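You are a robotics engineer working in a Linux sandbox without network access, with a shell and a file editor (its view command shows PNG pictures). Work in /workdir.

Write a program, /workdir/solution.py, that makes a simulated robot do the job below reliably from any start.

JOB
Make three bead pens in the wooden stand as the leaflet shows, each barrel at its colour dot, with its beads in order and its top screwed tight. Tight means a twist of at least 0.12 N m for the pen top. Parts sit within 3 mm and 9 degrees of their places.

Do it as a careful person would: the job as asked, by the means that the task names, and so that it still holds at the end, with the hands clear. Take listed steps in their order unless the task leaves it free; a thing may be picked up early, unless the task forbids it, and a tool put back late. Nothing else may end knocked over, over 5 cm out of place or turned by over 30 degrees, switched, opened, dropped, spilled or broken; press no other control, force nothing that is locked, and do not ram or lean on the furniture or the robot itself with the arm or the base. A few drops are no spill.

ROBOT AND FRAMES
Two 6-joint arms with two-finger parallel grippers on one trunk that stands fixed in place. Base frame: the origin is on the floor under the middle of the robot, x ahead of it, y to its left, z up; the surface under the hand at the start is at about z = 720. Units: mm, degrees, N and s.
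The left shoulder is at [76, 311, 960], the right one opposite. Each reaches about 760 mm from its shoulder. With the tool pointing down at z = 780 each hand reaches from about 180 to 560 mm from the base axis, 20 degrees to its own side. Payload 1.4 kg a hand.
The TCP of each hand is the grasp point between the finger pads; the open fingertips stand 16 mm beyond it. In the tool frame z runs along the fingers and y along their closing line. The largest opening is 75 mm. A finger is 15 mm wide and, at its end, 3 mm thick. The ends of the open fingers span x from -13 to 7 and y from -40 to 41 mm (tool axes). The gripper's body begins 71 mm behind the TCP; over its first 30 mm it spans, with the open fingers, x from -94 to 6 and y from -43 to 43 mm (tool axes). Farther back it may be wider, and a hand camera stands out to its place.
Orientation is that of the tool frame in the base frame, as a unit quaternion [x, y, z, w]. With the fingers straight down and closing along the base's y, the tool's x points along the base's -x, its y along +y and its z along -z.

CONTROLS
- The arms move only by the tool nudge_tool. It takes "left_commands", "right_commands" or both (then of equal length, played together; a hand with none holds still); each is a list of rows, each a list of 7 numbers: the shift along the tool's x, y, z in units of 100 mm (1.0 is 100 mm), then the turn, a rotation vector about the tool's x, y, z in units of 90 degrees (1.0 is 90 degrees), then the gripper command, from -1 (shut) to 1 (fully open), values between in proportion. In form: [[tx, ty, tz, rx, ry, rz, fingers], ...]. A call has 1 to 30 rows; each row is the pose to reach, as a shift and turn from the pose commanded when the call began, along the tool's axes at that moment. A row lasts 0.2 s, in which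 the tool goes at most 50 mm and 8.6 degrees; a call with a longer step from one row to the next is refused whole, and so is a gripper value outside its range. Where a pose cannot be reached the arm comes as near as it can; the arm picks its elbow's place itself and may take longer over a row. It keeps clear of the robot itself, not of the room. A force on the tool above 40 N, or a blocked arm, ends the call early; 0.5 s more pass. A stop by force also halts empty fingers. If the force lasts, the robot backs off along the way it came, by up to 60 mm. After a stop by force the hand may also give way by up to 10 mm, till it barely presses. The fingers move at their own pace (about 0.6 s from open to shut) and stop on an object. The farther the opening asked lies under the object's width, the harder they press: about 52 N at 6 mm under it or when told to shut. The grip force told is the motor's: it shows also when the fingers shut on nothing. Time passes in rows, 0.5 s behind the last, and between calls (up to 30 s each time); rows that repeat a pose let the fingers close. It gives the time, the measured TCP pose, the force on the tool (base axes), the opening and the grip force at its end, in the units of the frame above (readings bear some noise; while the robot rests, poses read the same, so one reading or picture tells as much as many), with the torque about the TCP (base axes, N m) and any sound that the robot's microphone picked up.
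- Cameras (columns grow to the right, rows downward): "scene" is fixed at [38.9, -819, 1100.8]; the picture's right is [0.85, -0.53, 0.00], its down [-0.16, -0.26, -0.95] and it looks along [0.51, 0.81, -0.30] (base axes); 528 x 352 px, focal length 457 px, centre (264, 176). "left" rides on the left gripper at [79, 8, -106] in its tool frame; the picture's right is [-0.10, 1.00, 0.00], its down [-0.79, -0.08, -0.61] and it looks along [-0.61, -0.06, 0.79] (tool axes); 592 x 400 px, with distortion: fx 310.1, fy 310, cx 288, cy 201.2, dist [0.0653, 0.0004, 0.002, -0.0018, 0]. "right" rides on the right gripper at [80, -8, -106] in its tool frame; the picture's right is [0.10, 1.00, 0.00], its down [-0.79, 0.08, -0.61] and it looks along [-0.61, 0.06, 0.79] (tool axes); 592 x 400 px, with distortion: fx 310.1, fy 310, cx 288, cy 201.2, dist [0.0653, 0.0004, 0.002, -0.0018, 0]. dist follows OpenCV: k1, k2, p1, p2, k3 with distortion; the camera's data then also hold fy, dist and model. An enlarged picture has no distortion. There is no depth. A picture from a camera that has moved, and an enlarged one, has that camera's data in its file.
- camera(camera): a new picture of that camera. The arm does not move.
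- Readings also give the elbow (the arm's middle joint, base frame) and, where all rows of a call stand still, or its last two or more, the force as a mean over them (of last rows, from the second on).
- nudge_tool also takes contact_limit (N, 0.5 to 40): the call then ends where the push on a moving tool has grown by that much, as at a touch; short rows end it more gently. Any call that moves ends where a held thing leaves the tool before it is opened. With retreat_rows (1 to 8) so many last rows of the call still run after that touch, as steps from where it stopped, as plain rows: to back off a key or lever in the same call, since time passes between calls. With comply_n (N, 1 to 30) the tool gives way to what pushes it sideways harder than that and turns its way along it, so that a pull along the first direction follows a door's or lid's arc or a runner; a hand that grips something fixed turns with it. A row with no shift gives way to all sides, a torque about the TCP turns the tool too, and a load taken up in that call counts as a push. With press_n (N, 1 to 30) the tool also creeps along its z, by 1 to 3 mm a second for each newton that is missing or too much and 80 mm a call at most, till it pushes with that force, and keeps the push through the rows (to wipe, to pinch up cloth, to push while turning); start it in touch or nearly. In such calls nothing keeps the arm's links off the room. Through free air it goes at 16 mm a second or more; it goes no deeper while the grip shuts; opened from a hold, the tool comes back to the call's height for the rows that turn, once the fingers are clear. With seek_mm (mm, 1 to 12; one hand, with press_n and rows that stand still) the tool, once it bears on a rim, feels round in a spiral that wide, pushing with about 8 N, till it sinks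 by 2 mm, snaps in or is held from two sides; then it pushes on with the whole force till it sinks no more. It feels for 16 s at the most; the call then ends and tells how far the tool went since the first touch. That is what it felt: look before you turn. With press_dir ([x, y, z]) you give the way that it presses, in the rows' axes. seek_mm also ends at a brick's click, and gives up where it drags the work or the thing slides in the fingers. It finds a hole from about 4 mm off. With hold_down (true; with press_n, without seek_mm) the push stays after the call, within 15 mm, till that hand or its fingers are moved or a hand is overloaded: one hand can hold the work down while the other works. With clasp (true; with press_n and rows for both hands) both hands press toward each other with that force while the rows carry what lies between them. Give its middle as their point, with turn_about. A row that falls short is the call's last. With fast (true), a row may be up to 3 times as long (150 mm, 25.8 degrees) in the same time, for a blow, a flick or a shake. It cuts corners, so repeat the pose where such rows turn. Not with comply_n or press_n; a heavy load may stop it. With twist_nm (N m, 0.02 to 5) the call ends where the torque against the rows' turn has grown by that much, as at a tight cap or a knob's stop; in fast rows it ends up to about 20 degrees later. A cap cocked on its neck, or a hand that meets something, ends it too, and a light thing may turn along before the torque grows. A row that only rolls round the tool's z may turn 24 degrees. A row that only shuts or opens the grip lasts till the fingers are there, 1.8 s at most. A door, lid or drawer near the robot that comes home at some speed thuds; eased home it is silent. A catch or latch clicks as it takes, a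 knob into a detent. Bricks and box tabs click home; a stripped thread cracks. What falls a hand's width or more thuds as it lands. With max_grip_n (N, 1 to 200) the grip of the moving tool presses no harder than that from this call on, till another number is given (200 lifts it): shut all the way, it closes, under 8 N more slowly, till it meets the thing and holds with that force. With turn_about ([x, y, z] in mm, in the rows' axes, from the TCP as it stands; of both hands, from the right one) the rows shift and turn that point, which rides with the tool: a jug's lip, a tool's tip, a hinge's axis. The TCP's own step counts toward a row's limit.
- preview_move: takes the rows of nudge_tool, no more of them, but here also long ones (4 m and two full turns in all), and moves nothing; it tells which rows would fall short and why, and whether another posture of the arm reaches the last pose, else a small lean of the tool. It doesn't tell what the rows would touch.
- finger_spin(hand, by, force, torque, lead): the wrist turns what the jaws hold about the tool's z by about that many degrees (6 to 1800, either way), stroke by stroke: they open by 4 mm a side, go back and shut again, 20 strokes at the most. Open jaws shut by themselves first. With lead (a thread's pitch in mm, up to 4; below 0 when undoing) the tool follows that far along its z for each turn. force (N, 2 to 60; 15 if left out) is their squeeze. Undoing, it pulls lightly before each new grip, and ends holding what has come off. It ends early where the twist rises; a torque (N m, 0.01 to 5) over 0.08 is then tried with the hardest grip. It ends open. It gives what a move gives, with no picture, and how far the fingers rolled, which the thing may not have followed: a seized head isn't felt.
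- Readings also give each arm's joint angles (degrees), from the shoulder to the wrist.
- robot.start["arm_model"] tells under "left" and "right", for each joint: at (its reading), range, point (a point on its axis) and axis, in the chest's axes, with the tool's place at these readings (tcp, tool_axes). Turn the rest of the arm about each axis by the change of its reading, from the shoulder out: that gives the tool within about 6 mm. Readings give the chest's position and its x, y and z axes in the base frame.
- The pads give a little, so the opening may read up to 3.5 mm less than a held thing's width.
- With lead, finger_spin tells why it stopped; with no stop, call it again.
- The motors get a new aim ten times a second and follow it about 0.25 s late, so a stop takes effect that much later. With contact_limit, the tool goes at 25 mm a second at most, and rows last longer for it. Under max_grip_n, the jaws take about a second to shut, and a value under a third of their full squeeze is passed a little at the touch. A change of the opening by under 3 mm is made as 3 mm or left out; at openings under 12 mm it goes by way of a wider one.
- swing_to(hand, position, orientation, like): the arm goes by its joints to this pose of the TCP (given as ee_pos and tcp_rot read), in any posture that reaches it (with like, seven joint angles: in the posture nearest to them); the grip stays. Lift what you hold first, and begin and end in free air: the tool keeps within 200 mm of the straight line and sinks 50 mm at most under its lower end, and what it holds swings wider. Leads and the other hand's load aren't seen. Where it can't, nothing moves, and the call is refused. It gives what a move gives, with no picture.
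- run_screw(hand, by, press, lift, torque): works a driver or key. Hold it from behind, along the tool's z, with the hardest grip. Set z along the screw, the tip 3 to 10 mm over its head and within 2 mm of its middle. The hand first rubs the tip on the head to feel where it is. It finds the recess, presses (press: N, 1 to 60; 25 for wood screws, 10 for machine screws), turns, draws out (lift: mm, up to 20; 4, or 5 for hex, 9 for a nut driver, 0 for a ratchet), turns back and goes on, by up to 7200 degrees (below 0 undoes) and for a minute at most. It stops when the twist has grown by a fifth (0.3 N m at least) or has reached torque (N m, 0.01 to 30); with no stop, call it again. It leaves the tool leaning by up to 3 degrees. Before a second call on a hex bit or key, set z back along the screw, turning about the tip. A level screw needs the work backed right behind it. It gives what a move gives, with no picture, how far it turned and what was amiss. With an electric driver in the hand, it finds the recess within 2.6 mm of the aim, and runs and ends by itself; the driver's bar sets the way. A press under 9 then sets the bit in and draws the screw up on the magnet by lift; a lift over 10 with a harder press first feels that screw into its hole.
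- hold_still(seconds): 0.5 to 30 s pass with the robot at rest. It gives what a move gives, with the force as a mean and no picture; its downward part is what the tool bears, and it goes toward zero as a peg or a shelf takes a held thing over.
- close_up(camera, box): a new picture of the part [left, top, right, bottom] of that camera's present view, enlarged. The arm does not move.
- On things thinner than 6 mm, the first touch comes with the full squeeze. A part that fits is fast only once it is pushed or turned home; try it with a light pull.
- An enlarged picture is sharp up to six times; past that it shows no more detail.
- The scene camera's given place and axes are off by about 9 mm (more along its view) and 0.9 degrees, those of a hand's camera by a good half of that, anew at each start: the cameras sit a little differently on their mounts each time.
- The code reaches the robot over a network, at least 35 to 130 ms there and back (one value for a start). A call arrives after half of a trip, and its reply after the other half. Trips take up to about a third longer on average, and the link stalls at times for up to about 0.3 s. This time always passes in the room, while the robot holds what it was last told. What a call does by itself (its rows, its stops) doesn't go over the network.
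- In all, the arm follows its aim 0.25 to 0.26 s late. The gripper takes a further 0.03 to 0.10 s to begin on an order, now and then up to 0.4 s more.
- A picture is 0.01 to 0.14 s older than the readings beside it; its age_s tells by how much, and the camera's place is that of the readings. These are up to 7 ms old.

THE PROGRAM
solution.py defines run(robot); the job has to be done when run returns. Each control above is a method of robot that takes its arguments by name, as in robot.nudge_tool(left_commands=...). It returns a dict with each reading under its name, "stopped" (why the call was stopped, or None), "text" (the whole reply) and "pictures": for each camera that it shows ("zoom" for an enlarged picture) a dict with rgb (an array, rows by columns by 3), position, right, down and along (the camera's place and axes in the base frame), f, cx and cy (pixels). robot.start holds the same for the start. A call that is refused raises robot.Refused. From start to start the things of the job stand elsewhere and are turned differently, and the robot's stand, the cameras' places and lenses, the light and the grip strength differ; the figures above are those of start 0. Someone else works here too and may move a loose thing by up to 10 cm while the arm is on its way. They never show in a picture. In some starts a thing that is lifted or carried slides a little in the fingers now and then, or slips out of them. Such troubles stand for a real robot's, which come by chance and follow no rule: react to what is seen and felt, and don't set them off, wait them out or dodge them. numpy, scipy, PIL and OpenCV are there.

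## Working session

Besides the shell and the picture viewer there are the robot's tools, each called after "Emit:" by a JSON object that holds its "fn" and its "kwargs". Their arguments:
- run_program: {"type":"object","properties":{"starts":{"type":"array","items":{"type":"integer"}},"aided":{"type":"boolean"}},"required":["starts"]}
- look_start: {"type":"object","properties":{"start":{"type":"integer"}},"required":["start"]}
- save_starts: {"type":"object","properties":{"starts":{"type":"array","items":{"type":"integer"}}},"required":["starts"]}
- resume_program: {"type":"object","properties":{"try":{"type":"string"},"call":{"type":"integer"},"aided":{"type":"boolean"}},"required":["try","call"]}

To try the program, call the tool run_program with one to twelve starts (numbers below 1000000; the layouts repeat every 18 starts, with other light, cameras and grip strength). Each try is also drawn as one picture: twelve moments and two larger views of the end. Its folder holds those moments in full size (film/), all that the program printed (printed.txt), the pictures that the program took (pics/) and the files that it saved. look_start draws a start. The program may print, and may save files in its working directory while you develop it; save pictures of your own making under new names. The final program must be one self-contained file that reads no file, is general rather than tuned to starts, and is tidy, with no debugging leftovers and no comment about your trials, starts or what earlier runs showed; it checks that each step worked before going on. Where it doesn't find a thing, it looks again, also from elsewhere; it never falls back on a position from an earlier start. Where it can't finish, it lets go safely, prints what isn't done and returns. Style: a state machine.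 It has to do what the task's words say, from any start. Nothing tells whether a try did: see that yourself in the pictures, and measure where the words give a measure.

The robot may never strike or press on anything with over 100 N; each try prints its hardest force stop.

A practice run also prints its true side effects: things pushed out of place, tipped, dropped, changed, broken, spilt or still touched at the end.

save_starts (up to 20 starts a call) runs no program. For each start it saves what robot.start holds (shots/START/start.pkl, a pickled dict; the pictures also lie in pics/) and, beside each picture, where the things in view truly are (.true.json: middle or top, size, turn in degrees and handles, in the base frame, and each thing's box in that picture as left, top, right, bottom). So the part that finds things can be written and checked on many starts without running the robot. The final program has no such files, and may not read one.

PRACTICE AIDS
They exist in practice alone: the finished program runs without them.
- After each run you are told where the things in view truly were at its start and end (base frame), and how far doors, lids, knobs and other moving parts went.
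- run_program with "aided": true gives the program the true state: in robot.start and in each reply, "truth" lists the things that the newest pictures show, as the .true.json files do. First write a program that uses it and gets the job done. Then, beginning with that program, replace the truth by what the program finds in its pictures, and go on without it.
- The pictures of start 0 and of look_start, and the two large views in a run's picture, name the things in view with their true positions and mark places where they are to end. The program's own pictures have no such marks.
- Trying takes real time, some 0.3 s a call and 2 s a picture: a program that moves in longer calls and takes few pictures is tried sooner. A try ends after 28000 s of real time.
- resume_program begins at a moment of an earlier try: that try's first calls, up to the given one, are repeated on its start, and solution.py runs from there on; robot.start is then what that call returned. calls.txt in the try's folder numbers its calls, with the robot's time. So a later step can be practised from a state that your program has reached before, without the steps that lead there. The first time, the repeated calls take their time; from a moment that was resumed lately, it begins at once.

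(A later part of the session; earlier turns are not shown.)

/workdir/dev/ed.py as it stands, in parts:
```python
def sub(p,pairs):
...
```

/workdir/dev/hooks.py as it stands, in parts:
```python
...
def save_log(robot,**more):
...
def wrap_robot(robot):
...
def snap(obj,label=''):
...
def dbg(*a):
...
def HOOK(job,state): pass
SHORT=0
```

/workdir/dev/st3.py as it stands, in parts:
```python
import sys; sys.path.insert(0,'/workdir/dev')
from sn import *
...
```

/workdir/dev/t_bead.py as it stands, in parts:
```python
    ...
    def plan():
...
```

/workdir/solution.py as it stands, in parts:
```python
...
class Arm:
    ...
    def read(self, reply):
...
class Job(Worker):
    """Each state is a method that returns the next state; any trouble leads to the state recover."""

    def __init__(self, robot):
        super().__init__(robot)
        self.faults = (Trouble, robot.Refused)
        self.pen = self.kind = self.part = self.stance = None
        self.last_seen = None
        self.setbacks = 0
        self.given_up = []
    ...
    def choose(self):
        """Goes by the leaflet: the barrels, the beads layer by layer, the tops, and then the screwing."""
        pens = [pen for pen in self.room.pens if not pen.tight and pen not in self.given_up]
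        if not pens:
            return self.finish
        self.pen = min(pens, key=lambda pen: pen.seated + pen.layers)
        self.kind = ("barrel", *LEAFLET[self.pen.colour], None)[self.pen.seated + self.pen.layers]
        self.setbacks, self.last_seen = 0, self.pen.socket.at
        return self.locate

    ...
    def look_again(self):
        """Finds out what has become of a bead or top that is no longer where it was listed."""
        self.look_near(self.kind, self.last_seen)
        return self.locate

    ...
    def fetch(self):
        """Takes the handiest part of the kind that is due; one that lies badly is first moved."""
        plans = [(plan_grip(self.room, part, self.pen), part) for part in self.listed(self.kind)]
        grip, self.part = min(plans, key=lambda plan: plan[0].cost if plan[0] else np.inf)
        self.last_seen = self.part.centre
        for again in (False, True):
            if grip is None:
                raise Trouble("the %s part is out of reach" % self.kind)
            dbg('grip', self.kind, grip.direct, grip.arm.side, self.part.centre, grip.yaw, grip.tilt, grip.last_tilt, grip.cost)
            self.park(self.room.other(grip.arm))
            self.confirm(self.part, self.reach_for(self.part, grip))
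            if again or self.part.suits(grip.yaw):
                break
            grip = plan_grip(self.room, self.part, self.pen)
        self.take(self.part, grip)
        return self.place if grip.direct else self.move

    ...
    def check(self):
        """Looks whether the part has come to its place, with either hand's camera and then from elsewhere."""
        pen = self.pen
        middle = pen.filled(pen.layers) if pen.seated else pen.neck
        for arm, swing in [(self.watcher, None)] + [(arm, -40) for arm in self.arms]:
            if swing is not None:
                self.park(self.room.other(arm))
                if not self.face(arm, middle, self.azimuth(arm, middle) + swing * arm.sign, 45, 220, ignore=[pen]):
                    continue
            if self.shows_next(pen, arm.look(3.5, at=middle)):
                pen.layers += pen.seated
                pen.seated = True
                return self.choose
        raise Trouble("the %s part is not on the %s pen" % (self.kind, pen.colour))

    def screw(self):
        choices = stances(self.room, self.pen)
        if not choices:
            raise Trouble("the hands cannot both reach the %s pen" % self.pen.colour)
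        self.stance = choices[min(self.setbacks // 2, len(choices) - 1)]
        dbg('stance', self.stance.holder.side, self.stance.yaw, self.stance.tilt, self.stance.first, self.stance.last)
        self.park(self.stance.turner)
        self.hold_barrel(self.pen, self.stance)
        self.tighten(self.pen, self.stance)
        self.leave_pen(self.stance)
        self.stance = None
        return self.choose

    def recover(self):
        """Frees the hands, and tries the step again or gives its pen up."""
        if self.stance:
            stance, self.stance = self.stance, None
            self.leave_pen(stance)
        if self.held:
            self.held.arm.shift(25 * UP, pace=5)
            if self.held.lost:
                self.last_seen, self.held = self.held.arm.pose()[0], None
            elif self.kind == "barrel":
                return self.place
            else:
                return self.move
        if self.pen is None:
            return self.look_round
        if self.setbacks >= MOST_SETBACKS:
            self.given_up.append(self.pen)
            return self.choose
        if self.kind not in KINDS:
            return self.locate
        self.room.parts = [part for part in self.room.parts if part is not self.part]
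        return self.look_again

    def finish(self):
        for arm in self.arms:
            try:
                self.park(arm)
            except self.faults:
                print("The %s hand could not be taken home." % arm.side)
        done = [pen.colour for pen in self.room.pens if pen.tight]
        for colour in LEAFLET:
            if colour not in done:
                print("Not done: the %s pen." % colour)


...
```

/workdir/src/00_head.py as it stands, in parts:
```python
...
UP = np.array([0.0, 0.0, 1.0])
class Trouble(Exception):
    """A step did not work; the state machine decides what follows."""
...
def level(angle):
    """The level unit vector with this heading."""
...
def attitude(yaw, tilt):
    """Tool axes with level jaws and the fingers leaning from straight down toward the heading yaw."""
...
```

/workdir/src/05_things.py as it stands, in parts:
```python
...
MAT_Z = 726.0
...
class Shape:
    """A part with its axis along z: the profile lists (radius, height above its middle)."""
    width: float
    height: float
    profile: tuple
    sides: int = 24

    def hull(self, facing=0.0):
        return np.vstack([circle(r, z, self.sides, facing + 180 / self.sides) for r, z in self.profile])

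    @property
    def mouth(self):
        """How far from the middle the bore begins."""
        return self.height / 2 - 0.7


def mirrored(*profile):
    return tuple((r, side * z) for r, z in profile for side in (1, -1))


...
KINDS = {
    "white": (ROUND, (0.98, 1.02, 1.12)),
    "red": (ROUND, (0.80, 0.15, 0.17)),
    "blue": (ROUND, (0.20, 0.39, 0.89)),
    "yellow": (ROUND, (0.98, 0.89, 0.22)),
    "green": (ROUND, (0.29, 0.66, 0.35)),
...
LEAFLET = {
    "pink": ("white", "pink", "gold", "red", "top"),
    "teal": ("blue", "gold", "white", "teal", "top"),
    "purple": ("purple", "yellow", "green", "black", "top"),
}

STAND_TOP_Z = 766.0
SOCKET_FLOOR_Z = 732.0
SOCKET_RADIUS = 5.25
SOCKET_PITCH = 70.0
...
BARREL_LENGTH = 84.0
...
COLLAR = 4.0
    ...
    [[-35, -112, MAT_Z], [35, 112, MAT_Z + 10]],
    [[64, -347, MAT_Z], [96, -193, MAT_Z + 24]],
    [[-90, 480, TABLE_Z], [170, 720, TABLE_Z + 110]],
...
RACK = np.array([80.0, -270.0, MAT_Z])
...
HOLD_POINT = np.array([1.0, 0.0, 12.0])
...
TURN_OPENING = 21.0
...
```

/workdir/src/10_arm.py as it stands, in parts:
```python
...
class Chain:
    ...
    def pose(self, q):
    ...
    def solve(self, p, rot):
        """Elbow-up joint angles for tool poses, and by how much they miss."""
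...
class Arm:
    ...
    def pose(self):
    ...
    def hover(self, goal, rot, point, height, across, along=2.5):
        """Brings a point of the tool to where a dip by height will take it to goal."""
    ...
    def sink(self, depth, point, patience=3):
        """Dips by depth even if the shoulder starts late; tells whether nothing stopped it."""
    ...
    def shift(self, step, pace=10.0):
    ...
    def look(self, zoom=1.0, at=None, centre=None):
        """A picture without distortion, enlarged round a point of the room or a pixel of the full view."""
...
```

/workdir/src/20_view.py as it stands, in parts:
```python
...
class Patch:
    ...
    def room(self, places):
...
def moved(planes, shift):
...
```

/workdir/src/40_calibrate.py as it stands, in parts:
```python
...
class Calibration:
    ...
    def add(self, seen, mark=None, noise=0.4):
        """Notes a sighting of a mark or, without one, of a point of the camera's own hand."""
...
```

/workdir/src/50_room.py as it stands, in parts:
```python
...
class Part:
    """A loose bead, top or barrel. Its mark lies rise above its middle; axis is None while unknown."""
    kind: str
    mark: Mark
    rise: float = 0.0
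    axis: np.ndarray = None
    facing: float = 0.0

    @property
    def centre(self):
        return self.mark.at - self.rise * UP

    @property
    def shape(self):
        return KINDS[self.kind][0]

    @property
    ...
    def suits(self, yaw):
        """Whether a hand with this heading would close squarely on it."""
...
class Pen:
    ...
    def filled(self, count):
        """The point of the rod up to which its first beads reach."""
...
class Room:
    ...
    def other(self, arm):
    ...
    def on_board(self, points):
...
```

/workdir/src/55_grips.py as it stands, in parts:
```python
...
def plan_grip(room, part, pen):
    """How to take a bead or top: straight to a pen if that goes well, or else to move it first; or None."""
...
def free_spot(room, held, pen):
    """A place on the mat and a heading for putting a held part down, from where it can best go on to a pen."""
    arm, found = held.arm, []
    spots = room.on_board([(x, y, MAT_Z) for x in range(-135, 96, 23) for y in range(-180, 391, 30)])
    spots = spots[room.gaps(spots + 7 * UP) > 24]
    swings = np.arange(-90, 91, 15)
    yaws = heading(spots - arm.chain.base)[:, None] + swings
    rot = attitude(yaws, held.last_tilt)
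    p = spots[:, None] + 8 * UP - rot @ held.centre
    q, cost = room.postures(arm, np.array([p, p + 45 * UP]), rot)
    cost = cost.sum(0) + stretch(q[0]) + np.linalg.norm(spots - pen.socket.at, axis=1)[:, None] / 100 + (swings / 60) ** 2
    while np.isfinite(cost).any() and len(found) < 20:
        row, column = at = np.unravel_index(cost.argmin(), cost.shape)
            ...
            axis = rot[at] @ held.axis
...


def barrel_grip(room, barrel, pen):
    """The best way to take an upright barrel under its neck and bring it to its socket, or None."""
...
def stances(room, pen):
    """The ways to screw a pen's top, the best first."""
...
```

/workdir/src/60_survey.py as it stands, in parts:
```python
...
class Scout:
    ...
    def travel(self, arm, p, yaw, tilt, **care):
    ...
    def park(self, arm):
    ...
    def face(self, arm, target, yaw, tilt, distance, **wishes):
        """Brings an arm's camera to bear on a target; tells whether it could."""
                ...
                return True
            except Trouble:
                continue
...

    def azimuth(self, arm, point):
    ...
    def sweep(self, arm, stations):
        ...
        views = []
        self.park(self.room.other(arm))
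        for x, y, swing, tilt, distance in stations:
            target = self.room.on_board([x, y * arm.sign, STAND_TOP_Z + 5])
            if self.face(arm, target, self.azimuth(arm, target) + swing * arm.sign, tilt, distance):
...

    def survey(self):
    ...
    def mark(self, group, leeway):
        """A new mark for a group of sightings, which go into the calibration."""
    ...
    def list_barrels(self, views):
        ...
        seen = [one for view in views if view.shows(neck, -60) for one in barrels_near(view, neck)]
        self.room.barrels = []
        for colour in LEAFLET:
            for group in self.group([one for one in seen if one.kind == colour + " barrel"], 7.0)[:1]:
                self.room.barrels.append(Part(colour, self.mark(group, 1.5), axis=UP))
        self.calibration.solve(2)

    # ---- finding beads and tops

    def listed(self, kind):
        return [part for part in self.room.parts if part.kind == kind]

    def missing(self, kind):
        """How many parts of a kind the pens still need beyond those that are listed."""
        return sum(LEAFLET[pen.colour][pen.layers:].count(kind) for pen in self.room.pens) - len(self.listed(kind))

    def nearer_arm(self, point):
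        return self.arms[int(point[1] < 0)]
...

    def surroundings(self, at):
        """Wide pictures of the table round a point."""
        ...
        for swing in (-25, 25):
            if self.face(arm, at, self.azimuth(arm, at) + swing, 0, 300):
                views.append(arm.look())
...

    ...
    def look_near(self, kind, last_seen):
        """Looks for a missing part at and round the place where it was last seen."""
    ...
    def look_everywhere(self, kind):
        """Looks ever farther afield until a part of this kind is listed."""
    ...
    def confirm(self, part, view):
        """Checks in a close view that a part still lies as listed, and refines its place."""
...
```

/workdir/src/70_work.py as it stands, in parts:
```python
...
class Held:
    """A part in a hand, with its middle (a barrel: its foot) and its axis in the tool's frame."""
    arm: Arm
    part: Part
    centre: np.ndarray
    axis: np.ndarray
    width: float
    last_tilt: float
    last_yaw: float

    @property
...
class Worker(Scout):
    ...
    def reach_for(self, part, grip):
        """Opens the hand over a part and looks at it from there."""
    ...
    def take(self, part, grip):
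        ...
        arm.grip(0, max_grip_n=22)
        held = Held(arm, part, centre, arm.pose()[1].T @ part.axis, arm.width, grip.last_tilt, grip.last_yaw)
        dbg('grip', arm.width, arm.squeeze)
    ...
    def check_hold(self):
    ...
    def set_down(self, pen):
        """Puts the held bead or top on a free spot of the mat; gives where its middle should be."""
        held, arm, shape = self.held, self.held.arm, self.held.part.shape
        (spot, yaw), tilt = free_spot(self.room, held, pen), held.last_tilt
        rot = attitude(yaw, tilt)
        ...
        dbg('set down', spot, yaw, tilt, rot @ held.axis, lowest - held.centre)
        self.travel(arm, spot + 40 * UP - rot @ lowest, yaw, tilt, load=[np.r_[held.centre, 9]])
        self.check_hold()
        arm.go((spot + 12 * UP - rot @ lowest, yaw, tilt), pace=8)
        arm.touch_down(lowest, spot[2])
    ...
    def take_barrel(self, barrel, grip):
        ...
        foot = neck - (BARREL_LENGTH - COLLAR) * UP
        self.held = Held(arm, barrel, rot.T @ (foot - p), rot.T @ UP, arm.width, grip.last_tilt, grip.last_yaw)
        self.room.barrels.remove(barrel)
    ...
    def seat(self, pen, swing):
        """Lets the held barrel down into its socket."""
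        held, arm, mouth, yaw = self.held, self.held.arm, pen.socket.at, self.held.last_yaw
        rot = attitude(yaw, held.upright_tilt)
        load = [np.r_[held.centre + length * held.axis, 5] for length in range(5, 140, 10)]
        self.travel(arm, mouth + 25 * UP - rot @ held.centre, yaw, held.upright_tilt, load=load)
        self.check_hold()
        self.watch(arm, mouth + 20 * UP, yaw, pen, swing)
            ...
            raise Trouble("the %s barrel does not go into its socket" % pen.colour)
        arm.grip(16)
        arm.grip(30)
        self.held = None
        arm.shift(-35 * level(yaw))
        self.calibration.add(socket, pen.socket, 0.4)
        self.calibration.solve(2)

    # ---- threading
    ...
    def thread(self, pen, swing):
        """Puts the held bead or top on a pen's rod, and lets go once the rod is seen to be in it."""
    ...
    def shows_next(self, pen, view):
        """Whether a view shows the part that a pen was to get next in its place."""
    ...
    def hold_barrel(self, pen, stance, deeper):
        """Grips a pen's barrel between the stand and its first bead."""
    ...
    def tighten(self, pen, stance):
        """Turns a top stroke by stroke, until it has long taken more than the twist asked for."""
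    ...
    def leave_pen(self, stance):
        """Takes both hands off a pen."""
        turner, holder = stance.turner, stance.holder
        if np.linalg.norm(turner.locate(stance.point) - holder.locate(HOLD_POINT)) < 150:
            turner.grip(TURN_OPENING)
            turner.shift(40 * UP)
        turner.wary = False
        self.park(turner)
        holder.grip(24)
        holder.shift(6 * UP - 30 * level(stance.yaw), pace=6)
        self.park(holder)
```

```bash
cd /workdir; cat > src/80_job.py <<'EOF'

# ---------------------------------------------------------------- the job, as a state machine

MOST_SETBACKS = 9


class Job(Worker):
    """Each state is a method that returns the next state; any trouble leads to the state recover."""

    def __init__(self, robot):
        super().__init__(robot)
        self.faults = (Trouble, robot.Refused)
        self.pen = self.kind = self.part = self.stance = None
        self.last_seen = None
        self.setbacks = 0
        self.given_up = []

    def run(self):
        state = self.look_round
        while state:
            try:
                dbg('STATE', state.__name__, self.pen and self.pen.colour, self.kind, max(arm.reply['time_s'] for arm in self.arms))
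                HOOK(self, state)
                state = state()
            except self.faults as trouble:
                print("Trouble:", trouble)
                dbg('TROUBLE', trouble)
                self.setbacks += 1
                state = self.recover if self.setbacks < MOST_SETBACKS + 3 else self.finish

    def in_turn(self, *choices):
        """The first choice at first, and the next one after each setback."""
        return choices[self.setbacks % len(choices)]

    def look_round(self):
        self.survey()
        return self.choose

    def choose(self):
        """Goes by the leaflet: the barrels, the beads layer by layer, the tops, and then the screwing."""
        pens = [pen for pen in self.room.pens if not pen.tight and pen not in self.given_up]
        if not pens:
            return self.finish
        self.pen = min(pens, key=lambda pen: pen.seated + pen.layers)
        self.kind = ("barrel", *LEAFLET[self.pen.colour], None)[self.pen.seated + self.pen.layers]
        self.setbacks, self.last_seen = 0, self.pen.socket.at
        return self.locate

    def locate(self):
        if self.kind is None:
            return self.screw
        if self.kind == "barrel":
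            return self.fetch_barrel
        if not self.listed(self.kind):
            self.look_everywhere(self.kind)
        return self.fetch

    def look_again(self):
        """Finds out what has become of a bead or top that is no longer where it was listed."""
        self.look_near(self.kind, self.last_seen)
        return self.locate

    def fetch_barrel(self):
        self.part = self.find_barrel(self.pen.colour)
        grip = barrel_grip(self.room, self.part, self.pen)
        if not grip:
            raise Trouble("the %s barrel is out of reach" % self.pen.colour)
        self.park(self.room.other(grip.arm))
        self.take_barrel(self.part, grip)
        return self.place

    def fetch(self):
        """Takes the handiest part of the kind that is due; one that lies badly is first moved."""
        plans = [(plan_grip(self.room, part, self.pen), part) for part in self.listed(self.kind)]
        grip, self.part = min(plans, key=lambda plan: plan[0].cost if plan[0] else np.inf)
        self.last_seen = self.part.centre
        for again in (False, True):
            if grip is None:
                raise Trouble("the %s part is out of reach" % self.kind)
            dbg('grip', self.kind, grip.direct, grip.arm.side, self.part.centre, grip.yaw, grip.tilt, grip.last_tilt, grip.cost)
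            self.park(self.room.other(grip.arm))
            self.confirm(self.part, self.reach_for(self.part, grip))
            if again or self.part.suits(grip.yaw):
                break
            grip = plan_grip(self.room, self.part, self.pen)
        self.take(self.part, grip)
        return self.place if grip.direct else self.move

    def move(self):
        """Puts the held part down where it can be taken better."""
        self.last_seen = self.set_down(self.pen)
        self.setbacks += 1
        return self.look_again if self.setbacks < MOST_SETBACKS else self.give_up

    def place(self):
        self.last_seen = self.pen.socket.at
        if self.kind == "barrel":
            self.seat(self.pen, self.in_turn(105, 75, 125, 55))
        else:
            self.thread(self.pen, self.in_turn(58, 100, 75, 45))
        return self.check

    def check(self):
        """Looks whether the part has come to its place: with the watching camera, and then from elsewhere."""
        pen = self.pen
        middle = pen.filled(pen.layers) if pen.seated else pen.neck
        for swing, arm in [(None, self.watcher), *itertools.product((-40, 10), self.arms)]:
            if swing is not None:
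                self.park(self.room.other(arm))
                if not self.face(arm, middle, self.azimuth(arm, middle) + swing * arm.sign, 45, 220, ignore=[pen]):
                    continue
            if self.shows_next(pen, arm.look(3.5, at=middle)):
                pen.layers += pen.seated
                pen.seated = True
                return self.choose
        raise Trouble("the %s part is not on the %s pen" % (self.kind, pen.colour))

    def screw(self):
        choices = stances(self.room, self.pen)
        if not choices:
            raise Trouble("the hands cannot both reach the %s pen" % self.pen.colour)
        stance = choices[min(self.setbacks // 2 * 3, len(choices) - 1)]
        dbg('stance', stance.holder.side, stance.yaw, stance.tilt, stance.first, stance.last)
        self.park(stance.turner)
        self.stance = stance
        self.hold_barrel(self.pen, stance, self.in_turn(2.0, 5.0, 0.0))
        self.tighten(self.pen, stance)
        return self.leave

    def leave(self):
        stance, self.stance = self.stance, None
        self.leave_pen(stance)
        return self.choose if self.pen.tight else self.recover

    def recover(self):
        """Frees the hands, and tries the step again or gives its pen up."""
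        if self.stance:
            return self.leave
        if self.pen is None:
            return self.look_round
        if self.pen.tight:
            return self.choose
        if self.held:
            self.held.arm.shift(25 * UP, pace=5)
            if self.held.lost:
                self.last_seen, self.held = self.held.arm.pose()[0], None
        if self.setbacks >= MOST_SETBACKS:
            return self.give_up
        if self.held:
            again = self.kind == "barrel" or (self.held.grip.direct and self.in_turn(False, True, True))
            return self.place if again else self.move
        if self.kind not in KINDS:
            return self.locate
        self.room.parts = [part for part in self.room.parts if part is not self.part]
        return self.look_again

    def give_up(self):
        """Leaves a pen unfinished, with nothing in the hands, and goes on with the others."""
        if self.held and self.kind == "barrel":
            self.put_back()
        elif self.held:
            self.set_down(self.pen)
        self.given_up.append(self.pen)
        return self.choose

    def finish(self):
        for arm in self.arms:
            try:
                self.park(arm)
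            except self.faults:
                print("The %s hand could not be taken home." % arm.side)
        done = [pen.colour for pen in self.room.pens if pen.tight]
        for colour in LEAFLET:
            if colour not in done:
                print("Not done: the %s pen." % colour)


def run(robot):
    Job(robot).run()
EOF
cat dev/ed.py; python3 - <<'EOF'
import sys; sys.path.insert(0,'/workdir/dev')
from ed import *
sub('src/70_work.py',[
("""    part: Part
    centre: np.ndarray
    axis: np.ndarray
    width: float
    last_tilt: float
    last_yaw: float
""","""    part: Part
    grip: Grip
    centre: np.ndarray
    axis: np.ndarray
    width: float
"""),
("""    @property
    def lost(self):""","""    @property
    def load(self):
        \"\"\"Balls (x, y, z, radius) that fill the part.\"\"\"
        if not self.part.barrel:
            return [np.r_[self.centre, 9]]
        return [np.r_[self.centre + length * self.axis, 5] for length in range(5, 140, 10)]

    @property
    def lost(self):"""),
("held = Held(arm, part, centre, arm.pose()[1].T @ part.axis, arm.width, grip.last_tilt, grip.last_yaw)","held = Held(arm, part, grip, centre, arm.pose()[1].T @ part.axis, arm.width)"),
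("(spot, yaw), tilt = free_spot(self.room, held, pen), held.last_tilt","(spot, yaw), tilt = free_spot(self.room, held, pen), held.grip.last_tilt"),
("""        self.travel(arm, spot + 40 * UP - rot @ lowest, yaw, tilt, load=[np.r_[held.centre, 9]])
""","""        self.park(self.room.other(arm))
        self.travel(arm, spot + 40 * UP - rot @ lowest, yaw, tilt, load=held.load)
"""),
("Held(arm, barrel, rot.T @ (foot - p), rot.T @ UP, arm.width, grip.last_tilt, grip.last_yaw)","Held(arm, barrel, grip, rot.T @ (foot - p), rot.T @ UP, arm.width)"),
("pen.socket.at, self.held.last_yaw","pen.socket.at, self.held.grip.last_yaw"),
("""        load = [np.r_[held.centre + length * held.axis, 5] for length in range(5, 140, 10)]
        self.travel(arm, mouth + 25 * UP - rot @ held.centre, yaw, held.upright_tilt, load=load)
""","""        self.travel(arm, mouth + 25 * UP - rot @ held.centre, yaw, held.upright_tilt, load=held.load)
"""),
("yaw, tilt, load=[np.r_[held.centre, 9]])\n        self.check_hold()\n        arm.hover(pen.tip","yaw, tilt, load=held.load)\n        self.check_hold()\n        arm.hover(pen.tip"),
("""        arm.grip(16)
        arm.grip(30)
        self.held = None
        arm.shift(-35 * level(yaw))
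        self.calibration.add(socket, pen.socket, 0.4)
        self.calibration.solve(2)
""","""        self.leave_barrel()
        self.calibration.add(socket, pen.socket, 0.4)
        self.calibration.solve(2)

    def put_back(self):
        \"\"\"Lets the held barrel down into the rack where it stood.\"\"\"
        held, arm, yaw = self.held, self.held.arm, self.held.grip.yaw
        rot, mouth = attitude(yaw, held.upright_tilt), held.part.mark.at * [1, 1, 0] + RACK_TOP_Z * UP
        self.park(self.room.other(arm))
        self.travel(arm, mouth + 25 * UP - rot @ held.centre, yaw, held.upright_tilt, load=held.load)
        arm.hover(mouth, rot, held.centre, 6, 1.0)
        arm.sink(26, held.centre)
        self.leave_barrel()
        self.room.barrels.append(held.part)

    def leave_barrel(self):
        arm, self.held = self.held.arm, None
        arm.grip(16)
        arm.grip(30)
        arm.shift(-35 * level(arm.yaw))
"""),
("""        turner, holder = stance.turner, stance.holder
        if np.linalg.norm(turner.locate(stance.point) - holder.locate(HOLD_POINT)) < 150:
            turner.grip(TURN_OPENING)
            turner.shift(40 * UP)
        turner.wary = False
        self.park(turner)
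        holder.grip(24)
        holder.shift(6 * UP - 30 * level(stance.yaw), pace=6)
        self.park(holder)
""","""        turner, holder = stance.turner, stance.holder
        if turner.wary:
            turner.grip(TURN_OPENING)
            turner.shift(40 * UP)
            turner.wary = False
        holder.grip(24)
        holder.shift(6 * UP - 30 * level(holder.yaw), pace=6)
        for arm in (turner, holder):
            self.park(arm)
"""),
])
sub('src/55_grips.py',[("rot = attitude(yaws, held.last_tilt)","rot = attitude(yaws, held.grip.last_tilt)")])
sub('src/50_room.py',[("    facing: float = 0.0\n","    facing: float = 0.0\n    barrel: bool = False\n")])
sub('src/05_things.py',[("    [[64, -347, MAT_Z], [96, -193, MAT_Z + 24]],","    [[64, -347, MAT_Z], [96, -193, RACK_TOP_Z]],"),("STAND_TOP_Z = 766.0\n","STAND_TOP_Z = 766.0\nRACK_TOP_Z = 750.0\n")])
sub('src/60_survey.py',[("""        self.room.barrels = []
        for colour in LEAFLET:
            for group in self.group([one for one in seen if one.kind == colour + " barrel"], 7.0)[:1]:
                self.room.barrels.append(Part(colour, self.mark(group, 1.5), axis=UP))
        self.calibration.solve(2)
""","""        self.room.barrels = []
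        for colour in (pen.colour for pen in self.room.pens if not pen.seated):
            for group in self.group([one for one in seen if one.kind == colour + " barrel"], 7.0)[:1]:
                self.room.barrels.append(Part(colour, self.mark(group, 1.5), axis=UP, barrel=True))
        self.calibration.solve(2)

    def find_barrel(self, colour):
        \"\"\"The barrel of a colour; the rack is looked at anew if it is not listed.\"\"\"
        if all(barrel.kind != colour for barrel in self.room.barrels):
            neck = self.room.on_board(RACK + (BARREL_LENGTH - COLLAR) * UP)
            self.list_barrels(self.surroundings(neck, 30))
        for barrel in self.room.barrels:
            if barrel.kind == colour:
                return barrel
        raise Trouble("the %s barrel is not to be found" % colour)
"""),
("    def surroundings(self, at):","    def surroundings(self, at, tilt=0):"),
("self.azimuth(arm, at) + swing, 0, 300):","self.azimuth(arm, at) + swing, tilt, 300):"),
])
EOF
grep -n "last_tilt\|last_yaw" src/*.py
```

```text
def sub(p,pairs):
    p='/workdir/src/'+p; s=open(p).read()
    for a,b in pairs:
        assert s.count(a)==1,(p,a,s.count(a))
        s=s.replace(a,b)
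    open(p,'w').write(s)
def between(p,start,end,new):
    p='/workdir/src/'+p; s=open(p).read(); a=s.index(start); b=s.index(end,a) if end else len(s)
    open(p,'w').write(s[:a]+new+s[b:])
src/55_grips.py:16:    last_tilt: float = 0.0
src/55_grips.py:17:    last_yaw: float = 0.0
src/55_grips.py:110:            grip.last_tilt, grip.direct = np.clip(grip.tilt + slope, -25, 50), False
src/55_grips.py:111:            short = abs(grip.tilt + slope - grip.last_tilt) / (24 if part.shape is CAP else 16)
src/55_grips.py:113:                grip.last_tilt, grip.cost = grip.tilt, grip.cost + 40
src/55_grips.py:116:            grip.cost += DETOUR + ((grip.tilt - 15) / 30) ** 2 + ((grip.last_tilt - 15) / 25) ** 2
src/55_grips.py:134:    rot = attitude(yaws, held.last_tilt)
src/55_grips.py:168:            yaw, last_yaw = (yaws[cost[row].argmin()] for yaws, cost in ends)
src/55_grips.py:169:            found.append(Grip(arm, barrel.mark.at - BARREL_GRIP * UP, yaw, tilt, cost, tilt, last_yaw))
src/70_work.py:12:    last_tilt: float
src/70_work.py:13:    last_yaw: float
src/70_work.py:90:        held = Held(arm, part, centre, arm.pose()[1].T @ part.axis, arm.width, grip.last_tilt, grip.last_yaw)
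src/70_work.py:113:        (spot, yaw), tilt = free_spot(self.room, held, pen), held.last_tilt
src/70_work.py:154:        self.held = Held(arm, barrel, rot.T @ (foot - p), rot.T @ UP, arm.width, grip.last_tilt, grip.last_yaw)
src/70_work.py:180:        held, arm, mouth, yaw = self.held, self.held.arm, pen.socket.at, self.held.last_yaw
src/80_job.py:80:            dbg('grip', self.kind, grip.direct, grip.arm.side, self.part.centre, grip.yaw, grip.tilt, grip.last_tilt, grip.cost)Traceback (most recent call last):
  File "<stdin>", line 3, in <module>
  File "/workdir/dev/ed.py", line 2, in sub
    p='/workdir/src/'+p; s=open(p).read()
                           ~~~~^^^
FileNotFoundError: [Errno 2] No such file or directory: '/workdir/src/src/70_work.py'
```

```bash
cd /workdir; python3 - <<'EOF'
import sys; sys.path.insert(0,'/workdir/dev')
from ed import *
sub('70_work.py',[
("""    part: Part
    centre: np.ndarray
    axis: np.ndarray
    width: float
    last_tilt: float
    last_yaw: float
""","""    part: Part
    grip: Grip
    centre: np.ndarray
    axis: np.ndarray
    width: float
"""),
("""    @property
    def lost(self):""","""    @property
    def load(self):
        \"\"\"Balls (x, y, z, radius) that fill the part.\"\"\"
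        if not self.part.barrel:
            return [np.r_[self.centre, 9]]
        return [np.r_[self.centre + length * self.axis, 5] for length in range(5, 140, 10)]

    @property
    def lost(self):"""),
("held = Held(arm, part, centre, arm.pose()[1].T @ part.axis, arm.width, grip.last_tilt, grip.last_yaw)","held = Held(arm, part, grip, centre, arm.pose()[1].T @ part.axis, arm.width)"),
("(spot, yaw), tilt = free_spot(self.room, held, pen), held.last_tilt","(spot, yaw), tilt = free_spot(self.room, held, pen), held.grip.last_tilt"),
("""        self.travel(arm, spot + 40 * UP - rot @ lowest, yaw, tilt, load=[np.r_[held.centre, 9]])
""","""        self.park(self.room.other(arm))
        self.travel(arm, spot + 40 * UP - rot @ lowest, yaw, tilt, load=held.load)
"""),
("Held(arm, barrel, rot.T @ (foot - p), rot.T @ UP, arm.width, grip.last_tilt, grip.last_yaw)","Held(arm, barrel, grip, rot.T @ (foot - p), rot.T @ UP, arm.width)"),
("pen.socket.at, self.held.last_yaw","pen.socket.at, self.held.grip.last_yaw"),
("""        load = [np.r_[held.centre + length * held.axis, 5] for length in range(5, 140, 10)]
        self.travel(arm, mouth + 25 * UP - rot @ held.centre, yaw, held.upright_tilt, load=load)
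""","""        self.travel(arm, mouth + 25 * UP - rot @ held.centre, yaw, held.upright_tilt, load=held.load)
"""),
("yaw, tilt, load=[np.r_[held.centre, 9]])\n        self.check_hold()\n        arm.hover(pen.tip","yaw, tilt, load=held.load)\n        self.check_hold()\n        arm.hover(pen.tip"),
("""        arm.grip(16)
        arm.grip(30)
        self.held = None
        arm.shift(-35 * level(yaw))
        self.calibration.add(socket, pen.socket, 0.4)
        self.calibration.solve(2)
""","""        self.leave_barrel()
        self.calibration.add(socket, pen.socket, 0.4)
        self.calibration.solve(2)

    def put_back(self):
        \"\"\"Lets the held barrel down into the rack where it stood.\"\"\"
        held, arm, yaw = self.held, self.held.arm, self.held.grip.yaw
        rot, mouth = attitude(yaw, held.upright_tilt), held.part.mark.at * [1, 1, 0] + RACK_TOP_Z * UP
        self.park(self.room.other(arm))
        self.travel(arm, mouth + 25 * UP - rot @ held.centre, yaw, held.upright_tilt, load=held.load)
        arm.hover(mouth, rot, held.centre, 6, 1.0)
        arm.sink(26, held.centre)
        self.leave_barrel()
        self.room.barrels.append(held.part)

    def leave_barrel(self):
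        arm, self.held = self.held.arm, None
        arm.grip(16)
        arm.grip(30)
        arm.shift(-35 * level(arm.yaw))
"""),
("""        turner, holder = stance.turner, stance.holder
        if np.linalg.norm(turner.locate(stance.point) - holder.locate(HOLD_POINT)) < 150:
            turner.grip(TURN_OPENING)
            turner.shift(40 * UP)
        turner.wary = False
        self.park(turner)
        holder.grip(24)
        holder.shift(6 * UP - 30 * level(stance.yaw), pace=6)
        self.park(holder)
""","""        turner, holder = stance.turner, stance.holder
        if turner.wary:
            turner.grip(TURN_OPENING)
            turner.shift(40 * UP)
            turner.wary = False
        holder.grip(24)
        holder.shift(6 * UP - 30 * level(holder.yaw), pace=6)
        for arm in (turner, holder):
            self.park(arm)
"""),
])
sub('55_grips.py',[("rot = attitude(yaws, held.last_tilt)","rot = attitude(yaws, held.grip.last_tilt)")])
sub('50_room.py',[("    facing: float = 0.0\n","    facing: float = 0.0\n    barrel: bool = False\n")])
sub('05_things.py',[("    [[64, -347, MAT_Z], [96, -193, MAT_Z + 24]],","    [[64, -347, MAT_Z], [96, -193, RACK_TOP_Z]],"),("STAND_TOP_Z = 766.0\n","STAND_TOP_Z = 766.0\nRACK_TOP_Z = 750.0\n")])
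sub('60_survey.py',[("""        self.room.barrels = []
        for colour in LEAFLET:
            for group in self.group([one for one in seen if one.kind == colour + " barrel"], 7.0)[:1]:
                self.room.barrels.append(Part(colour, self.mark(group, 1.5), axis=UP))
        self.calibration.solve(2)
""","""        self.room.barrels = []
        for colour in (pen.colour for pen in self.room.pens if not pen.seated):
            for group in self.group([one for one in seen if one.kind == colour + " barrel"], 7.0)[:1]:
                self.room.barrels.append(Part(colour, self.mark(group, 1.5), axis=UP, barrel=True))
        self.calibration.solve(2)

    def find_barrel(self, colour):
        \"\"\"The barrel of a colour; the rack is looked at anew if it is not listed.\"\"\"
        if all(barrel.kind != colour for barrel in self.room.barrels):
            neck = self.room.on_board(RACK + (BARREL_LENGTH - COLLAR) * UP)
            self.list_barrels(self.surroundings(neck, 30))
        for barrel in self.room.barrels:
            if barrel.kind == colour:
                return barrel
        raise Trouble("the %s barrel is not to be found" % colour)
"""),
("    def surroundings(self, at):","    def surroundings(self, at, tilt=0):"),
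("self.azimuth(arm, at) + swing, 0, 300):","self.azimuth(arm, at) + swing, tilt, 300):"),
])
EOF
grep -n "last_tilt\|last_yaw" src/7*.py
cat > dev/r2.py <<'EOF'

class Abort(Exception): pass
_t0=time.time(); TROUBLES=[0]; ONLY=None; SHORT=150
def HOOK(job,state):
    n=state.__name__
    if n=='choose': snap(job); save_log(job.arms[0].robot)
    if n=='recover': TROUBLES[0]+=1
    if TROUBLES[0]>9: raise Abort('too many troubles')
    if n=='choose' and ONLY and all(p.layers==5 or p in job.given_up for p in job.room.pens):
        job.given_up+=[p for p in job.room.pens if p.colour not in ONLY]
def run(robot):
    robot=wrap_robot(robot)
    try: Job(robot).run()
    except Abort as e: print('ABORT',e)
    finally: save_log(robot)
EOF
./b.sh dev/hooks.py dev/r2.py && python3 -c "
import ast,builtins,sys
src=open('solution.py').read(); t=ast.parse(src)
import symtable
top=symtable.symtable(src,'s','exec'); g={s.get_name() for s in top.get_symbols() if s.is_assigned() or s.is_imported() or s.is_namespace()}
def walk(tb):
    for s in tb.get_symbols():
        if s.is_global() and s.get_name() not in g and not hasattr(builtins,s.get_name()): print('undefined',tb.get_name(),s.get_name())
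    for c in tb.get_children(): walk(c)
walk(top)
used={n.id for n in ast.walk(t) if isinstance(n,ast.Name) and isinstance(n.ctx,ast.Load)}|{n.attr for n in ast.walk(t) if isinstance(n,ast.Attribute)}
print('unused',[n for n in g if n not in used],[n.name for n in ast.walk(t) if isinstance(n,ast.FunctionDef) and n.name not in used and not n.name.startswith('__')])
" | tee /tmp/lint.out; cat dev/st3.py dev/notes.py dev/th.py
```

```text
119:        (spot, yaw), tilt = free_spot(self.room, held, pen), held.grip.last_tilt
187:        held, arm, mouth, yaw = self.held, self.held.arm, pen.socket.at, self.held.grip.last_yaw
unused ['_t0', 'ARMS', 'io', 'show', 'tell', 'resume', 'DBG'] ['show', 'tell', 'resume', 'persistent_id', 'persistent_load']
import sys; sys.path.insert(0,'/workdir/dev')
from sn import *
M=[0]; S.dbg=lambda *a: M.__setitem__(0,a[1])
j=snapshot('035_start44'); room=j.room; room.parts=[]; room.tried=[]
for a in j.arms: a.errors=S.Arm.USUAL_ERRORS.copy()
def gap(room,pen,a):
    rot=S.attitude(a.yaw,S.HOLD_TILT); q=a.holder.joints_for(pen.waist-rot@S.HOLD_POINT,rot)[0]
    rot=S.attitude(np.linspace(a.first,a.last,10),a.tilt); t=a.turner.joints_for(pen.crown-rot@a.point,rot)[0]
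    pl=lambda arm,q: (S.box_distance(S.body(arm,q,10)[0],*S.PLATE)-S.body(arm,q,10)[1]).min()-6
    return ' g%2d p%2d/%2d e%3d'%(S.apart(S.body(a.holder,q,10),S.body(a.turner,t,22)).min(),min(99,pl(a.holder,q)),min(99,pl(a.turner,t)),t[:,2].min())
for x,y in((365,-50),(365,50),(365,100),(415,-50),(415,0),(415,100),(465,50),(515,-100),(515,-50),(515,0),(515,100),(565,50)):
    room.pens=[S.Pen(c,S.Mark([x,y+(1-i)*70,765],1),True,5) for i,c in enumerate(S.LEAFLET)]; room.align()
    out=[]; t=time.time()
    for pen in room.pens:
        a=S.stances(room,pen); a=a[0] if a else None
        out.append('%s%4d t%2d %4d..%4d m%4.1f'%(a.holder.side[0],a.yaw,a.tilt,a.first,a.last,M[0])+gap(room,pen,a) if a else 'none %.1f'%M[0])
    print(x,y,' | '.join(out),'%.1fs'%(time.time()-t),flush=True)
import sys,pickle,glob,re,numpy as np
np.set_printoptions(precision=0,suppress=True)
for d in sorted(glob.glob('/workdir/runs/%s_start*'%sys.argv[1])):
    L=pickle.load(open(d+'/log.pkl','rb')); last=None
    for c in L['calls']:
        ns=[n for n in c.get('notes',[]) if n.strip() and 'allow a turn' not in n]+([c['stopped']] if c.get('stopped') else [])
        if ns:
            t=re.sub(r'right hand out of reach, approached as far as the arm can|left hand out of reach, approached as far as the arm can','OOR',' | '.join(ns))[:int(sys.argv[2])]
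            key=(re.sub(r'\d+','',t)[:50],c['stack'])
            if key!=last: print(d[-2:],c['n'],c['stack'].replace('play<','')[:32],c.get('side','-')[0],c.get('p'),c.get('yt'),t)
            last=key
import sys,glob,re,numpy as np
rows=[]
for f in sorted(glob.glob('/workdir/runs/%s_start*/dbg.txt'%sys.argv[1])):
    cur=None
    for l in open(f):
        m=re.search(r'STATE place (\w+) (\w+)',l)
        if m and m[2]!='barrel': cur=dict(n=f.split('start')[1][:-8],call=l.split()[0],kind=m[2],pen=m[1],sunk=[],arcs=[],hov=0,rel=[]); rows.append(cur); prev=''
        elif 'STATE' in l: cur=None
        elif cur:
            if 'sunk' in l: cur['sunk'].append(l.split()[2][0])
            if 'hover' in l: cur['hov']+=1
            m=re.search(r'arc ([\d.]+).*rel \[(.*)\]',l)
            if m:
                cur['arcs'].append(float(m[1]))
                if len(cur['rel'])<len(cur['sunk']): cur['rel'].append(np.array(m[2].split(),float).tolist())
print(len(rows),'clean',sum(r['sunk']==['T'] for r in rows))
for k in sorted({r['kind'] for r in rows}):
    a=[np.median(r['arcs']) for r in rows if r['kind']==k and r['arcs']]; print(k,np.round(np.sort(a),2).tolist(),'hov',np.mean([r['hov'] for r in rows if r['kind']==k]).round(1))
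for r in rows:
    if r['sunk']!=['T'] or not r['rel'] or abs(r['rel'][0][2]+7.5)>3.2: print(r['n'],r['call'],r['kind'],r['pen'],''.join(r['sunk']),r['rel'],np.median(r['arcs']) if r['arcs'] else '')
```

```bash
cd /workdir; cat > dev/lint.py <<'EOF'
import ast,builtins,sys,symtable
src=open(sys.argv[1] if len(sys.argv)>1 else '/workdir/solution.py').read(); t=ast.parse(src)
top=symtable.symtable(src,'s','exec'); g={s.get_name() for s in top.get_symbols() if s.is_assigned() or s.is_imported() or s.is_namespace()}
def walk(tb):
    for s in tb.get_symbols():
        if s.is_global() and s.get_name() not in g and not hasattr(builtins,s.get_name()): print('undefined',tb.get_name(),s.get_name())
    for c in tb.get_children(): walk(c)
walk(top)
used={n.id for n in ast.walk(t) if isinstance(n,ast.Name) and isinstance(n.ctx,ast.Load)}|{n.attr for n in ast.walk(t) if isinstance(n,ast.Attribute) and isinstance(n.ctx,ast.Load)}
print('unused',[n for n in g if n not in used],[n.name for n in ast.walk(t) if isinstance(n,ast.FunctionDef) and n.name not in used and not n.name.startswith('__')])
print('attrs never read',sorted({n.attr for n in ast.walk(t) if isinstance(n,ast.Attribute) and isinstance(n.ctx,ast.Store)}-used))
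for f in ast.walk(t):
    if isinstance(f,ast.FunctionDef):
        st={n.id for n in ast.walk(f) if isinstance(n,ast.Name) and isinstance(n.ctx,ast.Store)}|{a.arg for a in f.args.args}
        ld={n.id for n in ast.walk(f) if isinstance(n,ast.Name) and isinstance(n.ctx,ast.Load)}
        u=[x for x in st-ld if x not in('_','self','s')]
        if u: print('local unused',f.name,u)
EOF
python3 dev/lint.py
```

```text
unused ['tell', 'io', 'ARMS', 'show', 'DBG', 'resume', '_t0'] ['show', 'tell', 'resume', 'persistent_id', 'persistent_load']
attrs never read []
local unused save_log ['robot']
local unused STATE ['v']
local unused HOOK ['state', 'job']
```

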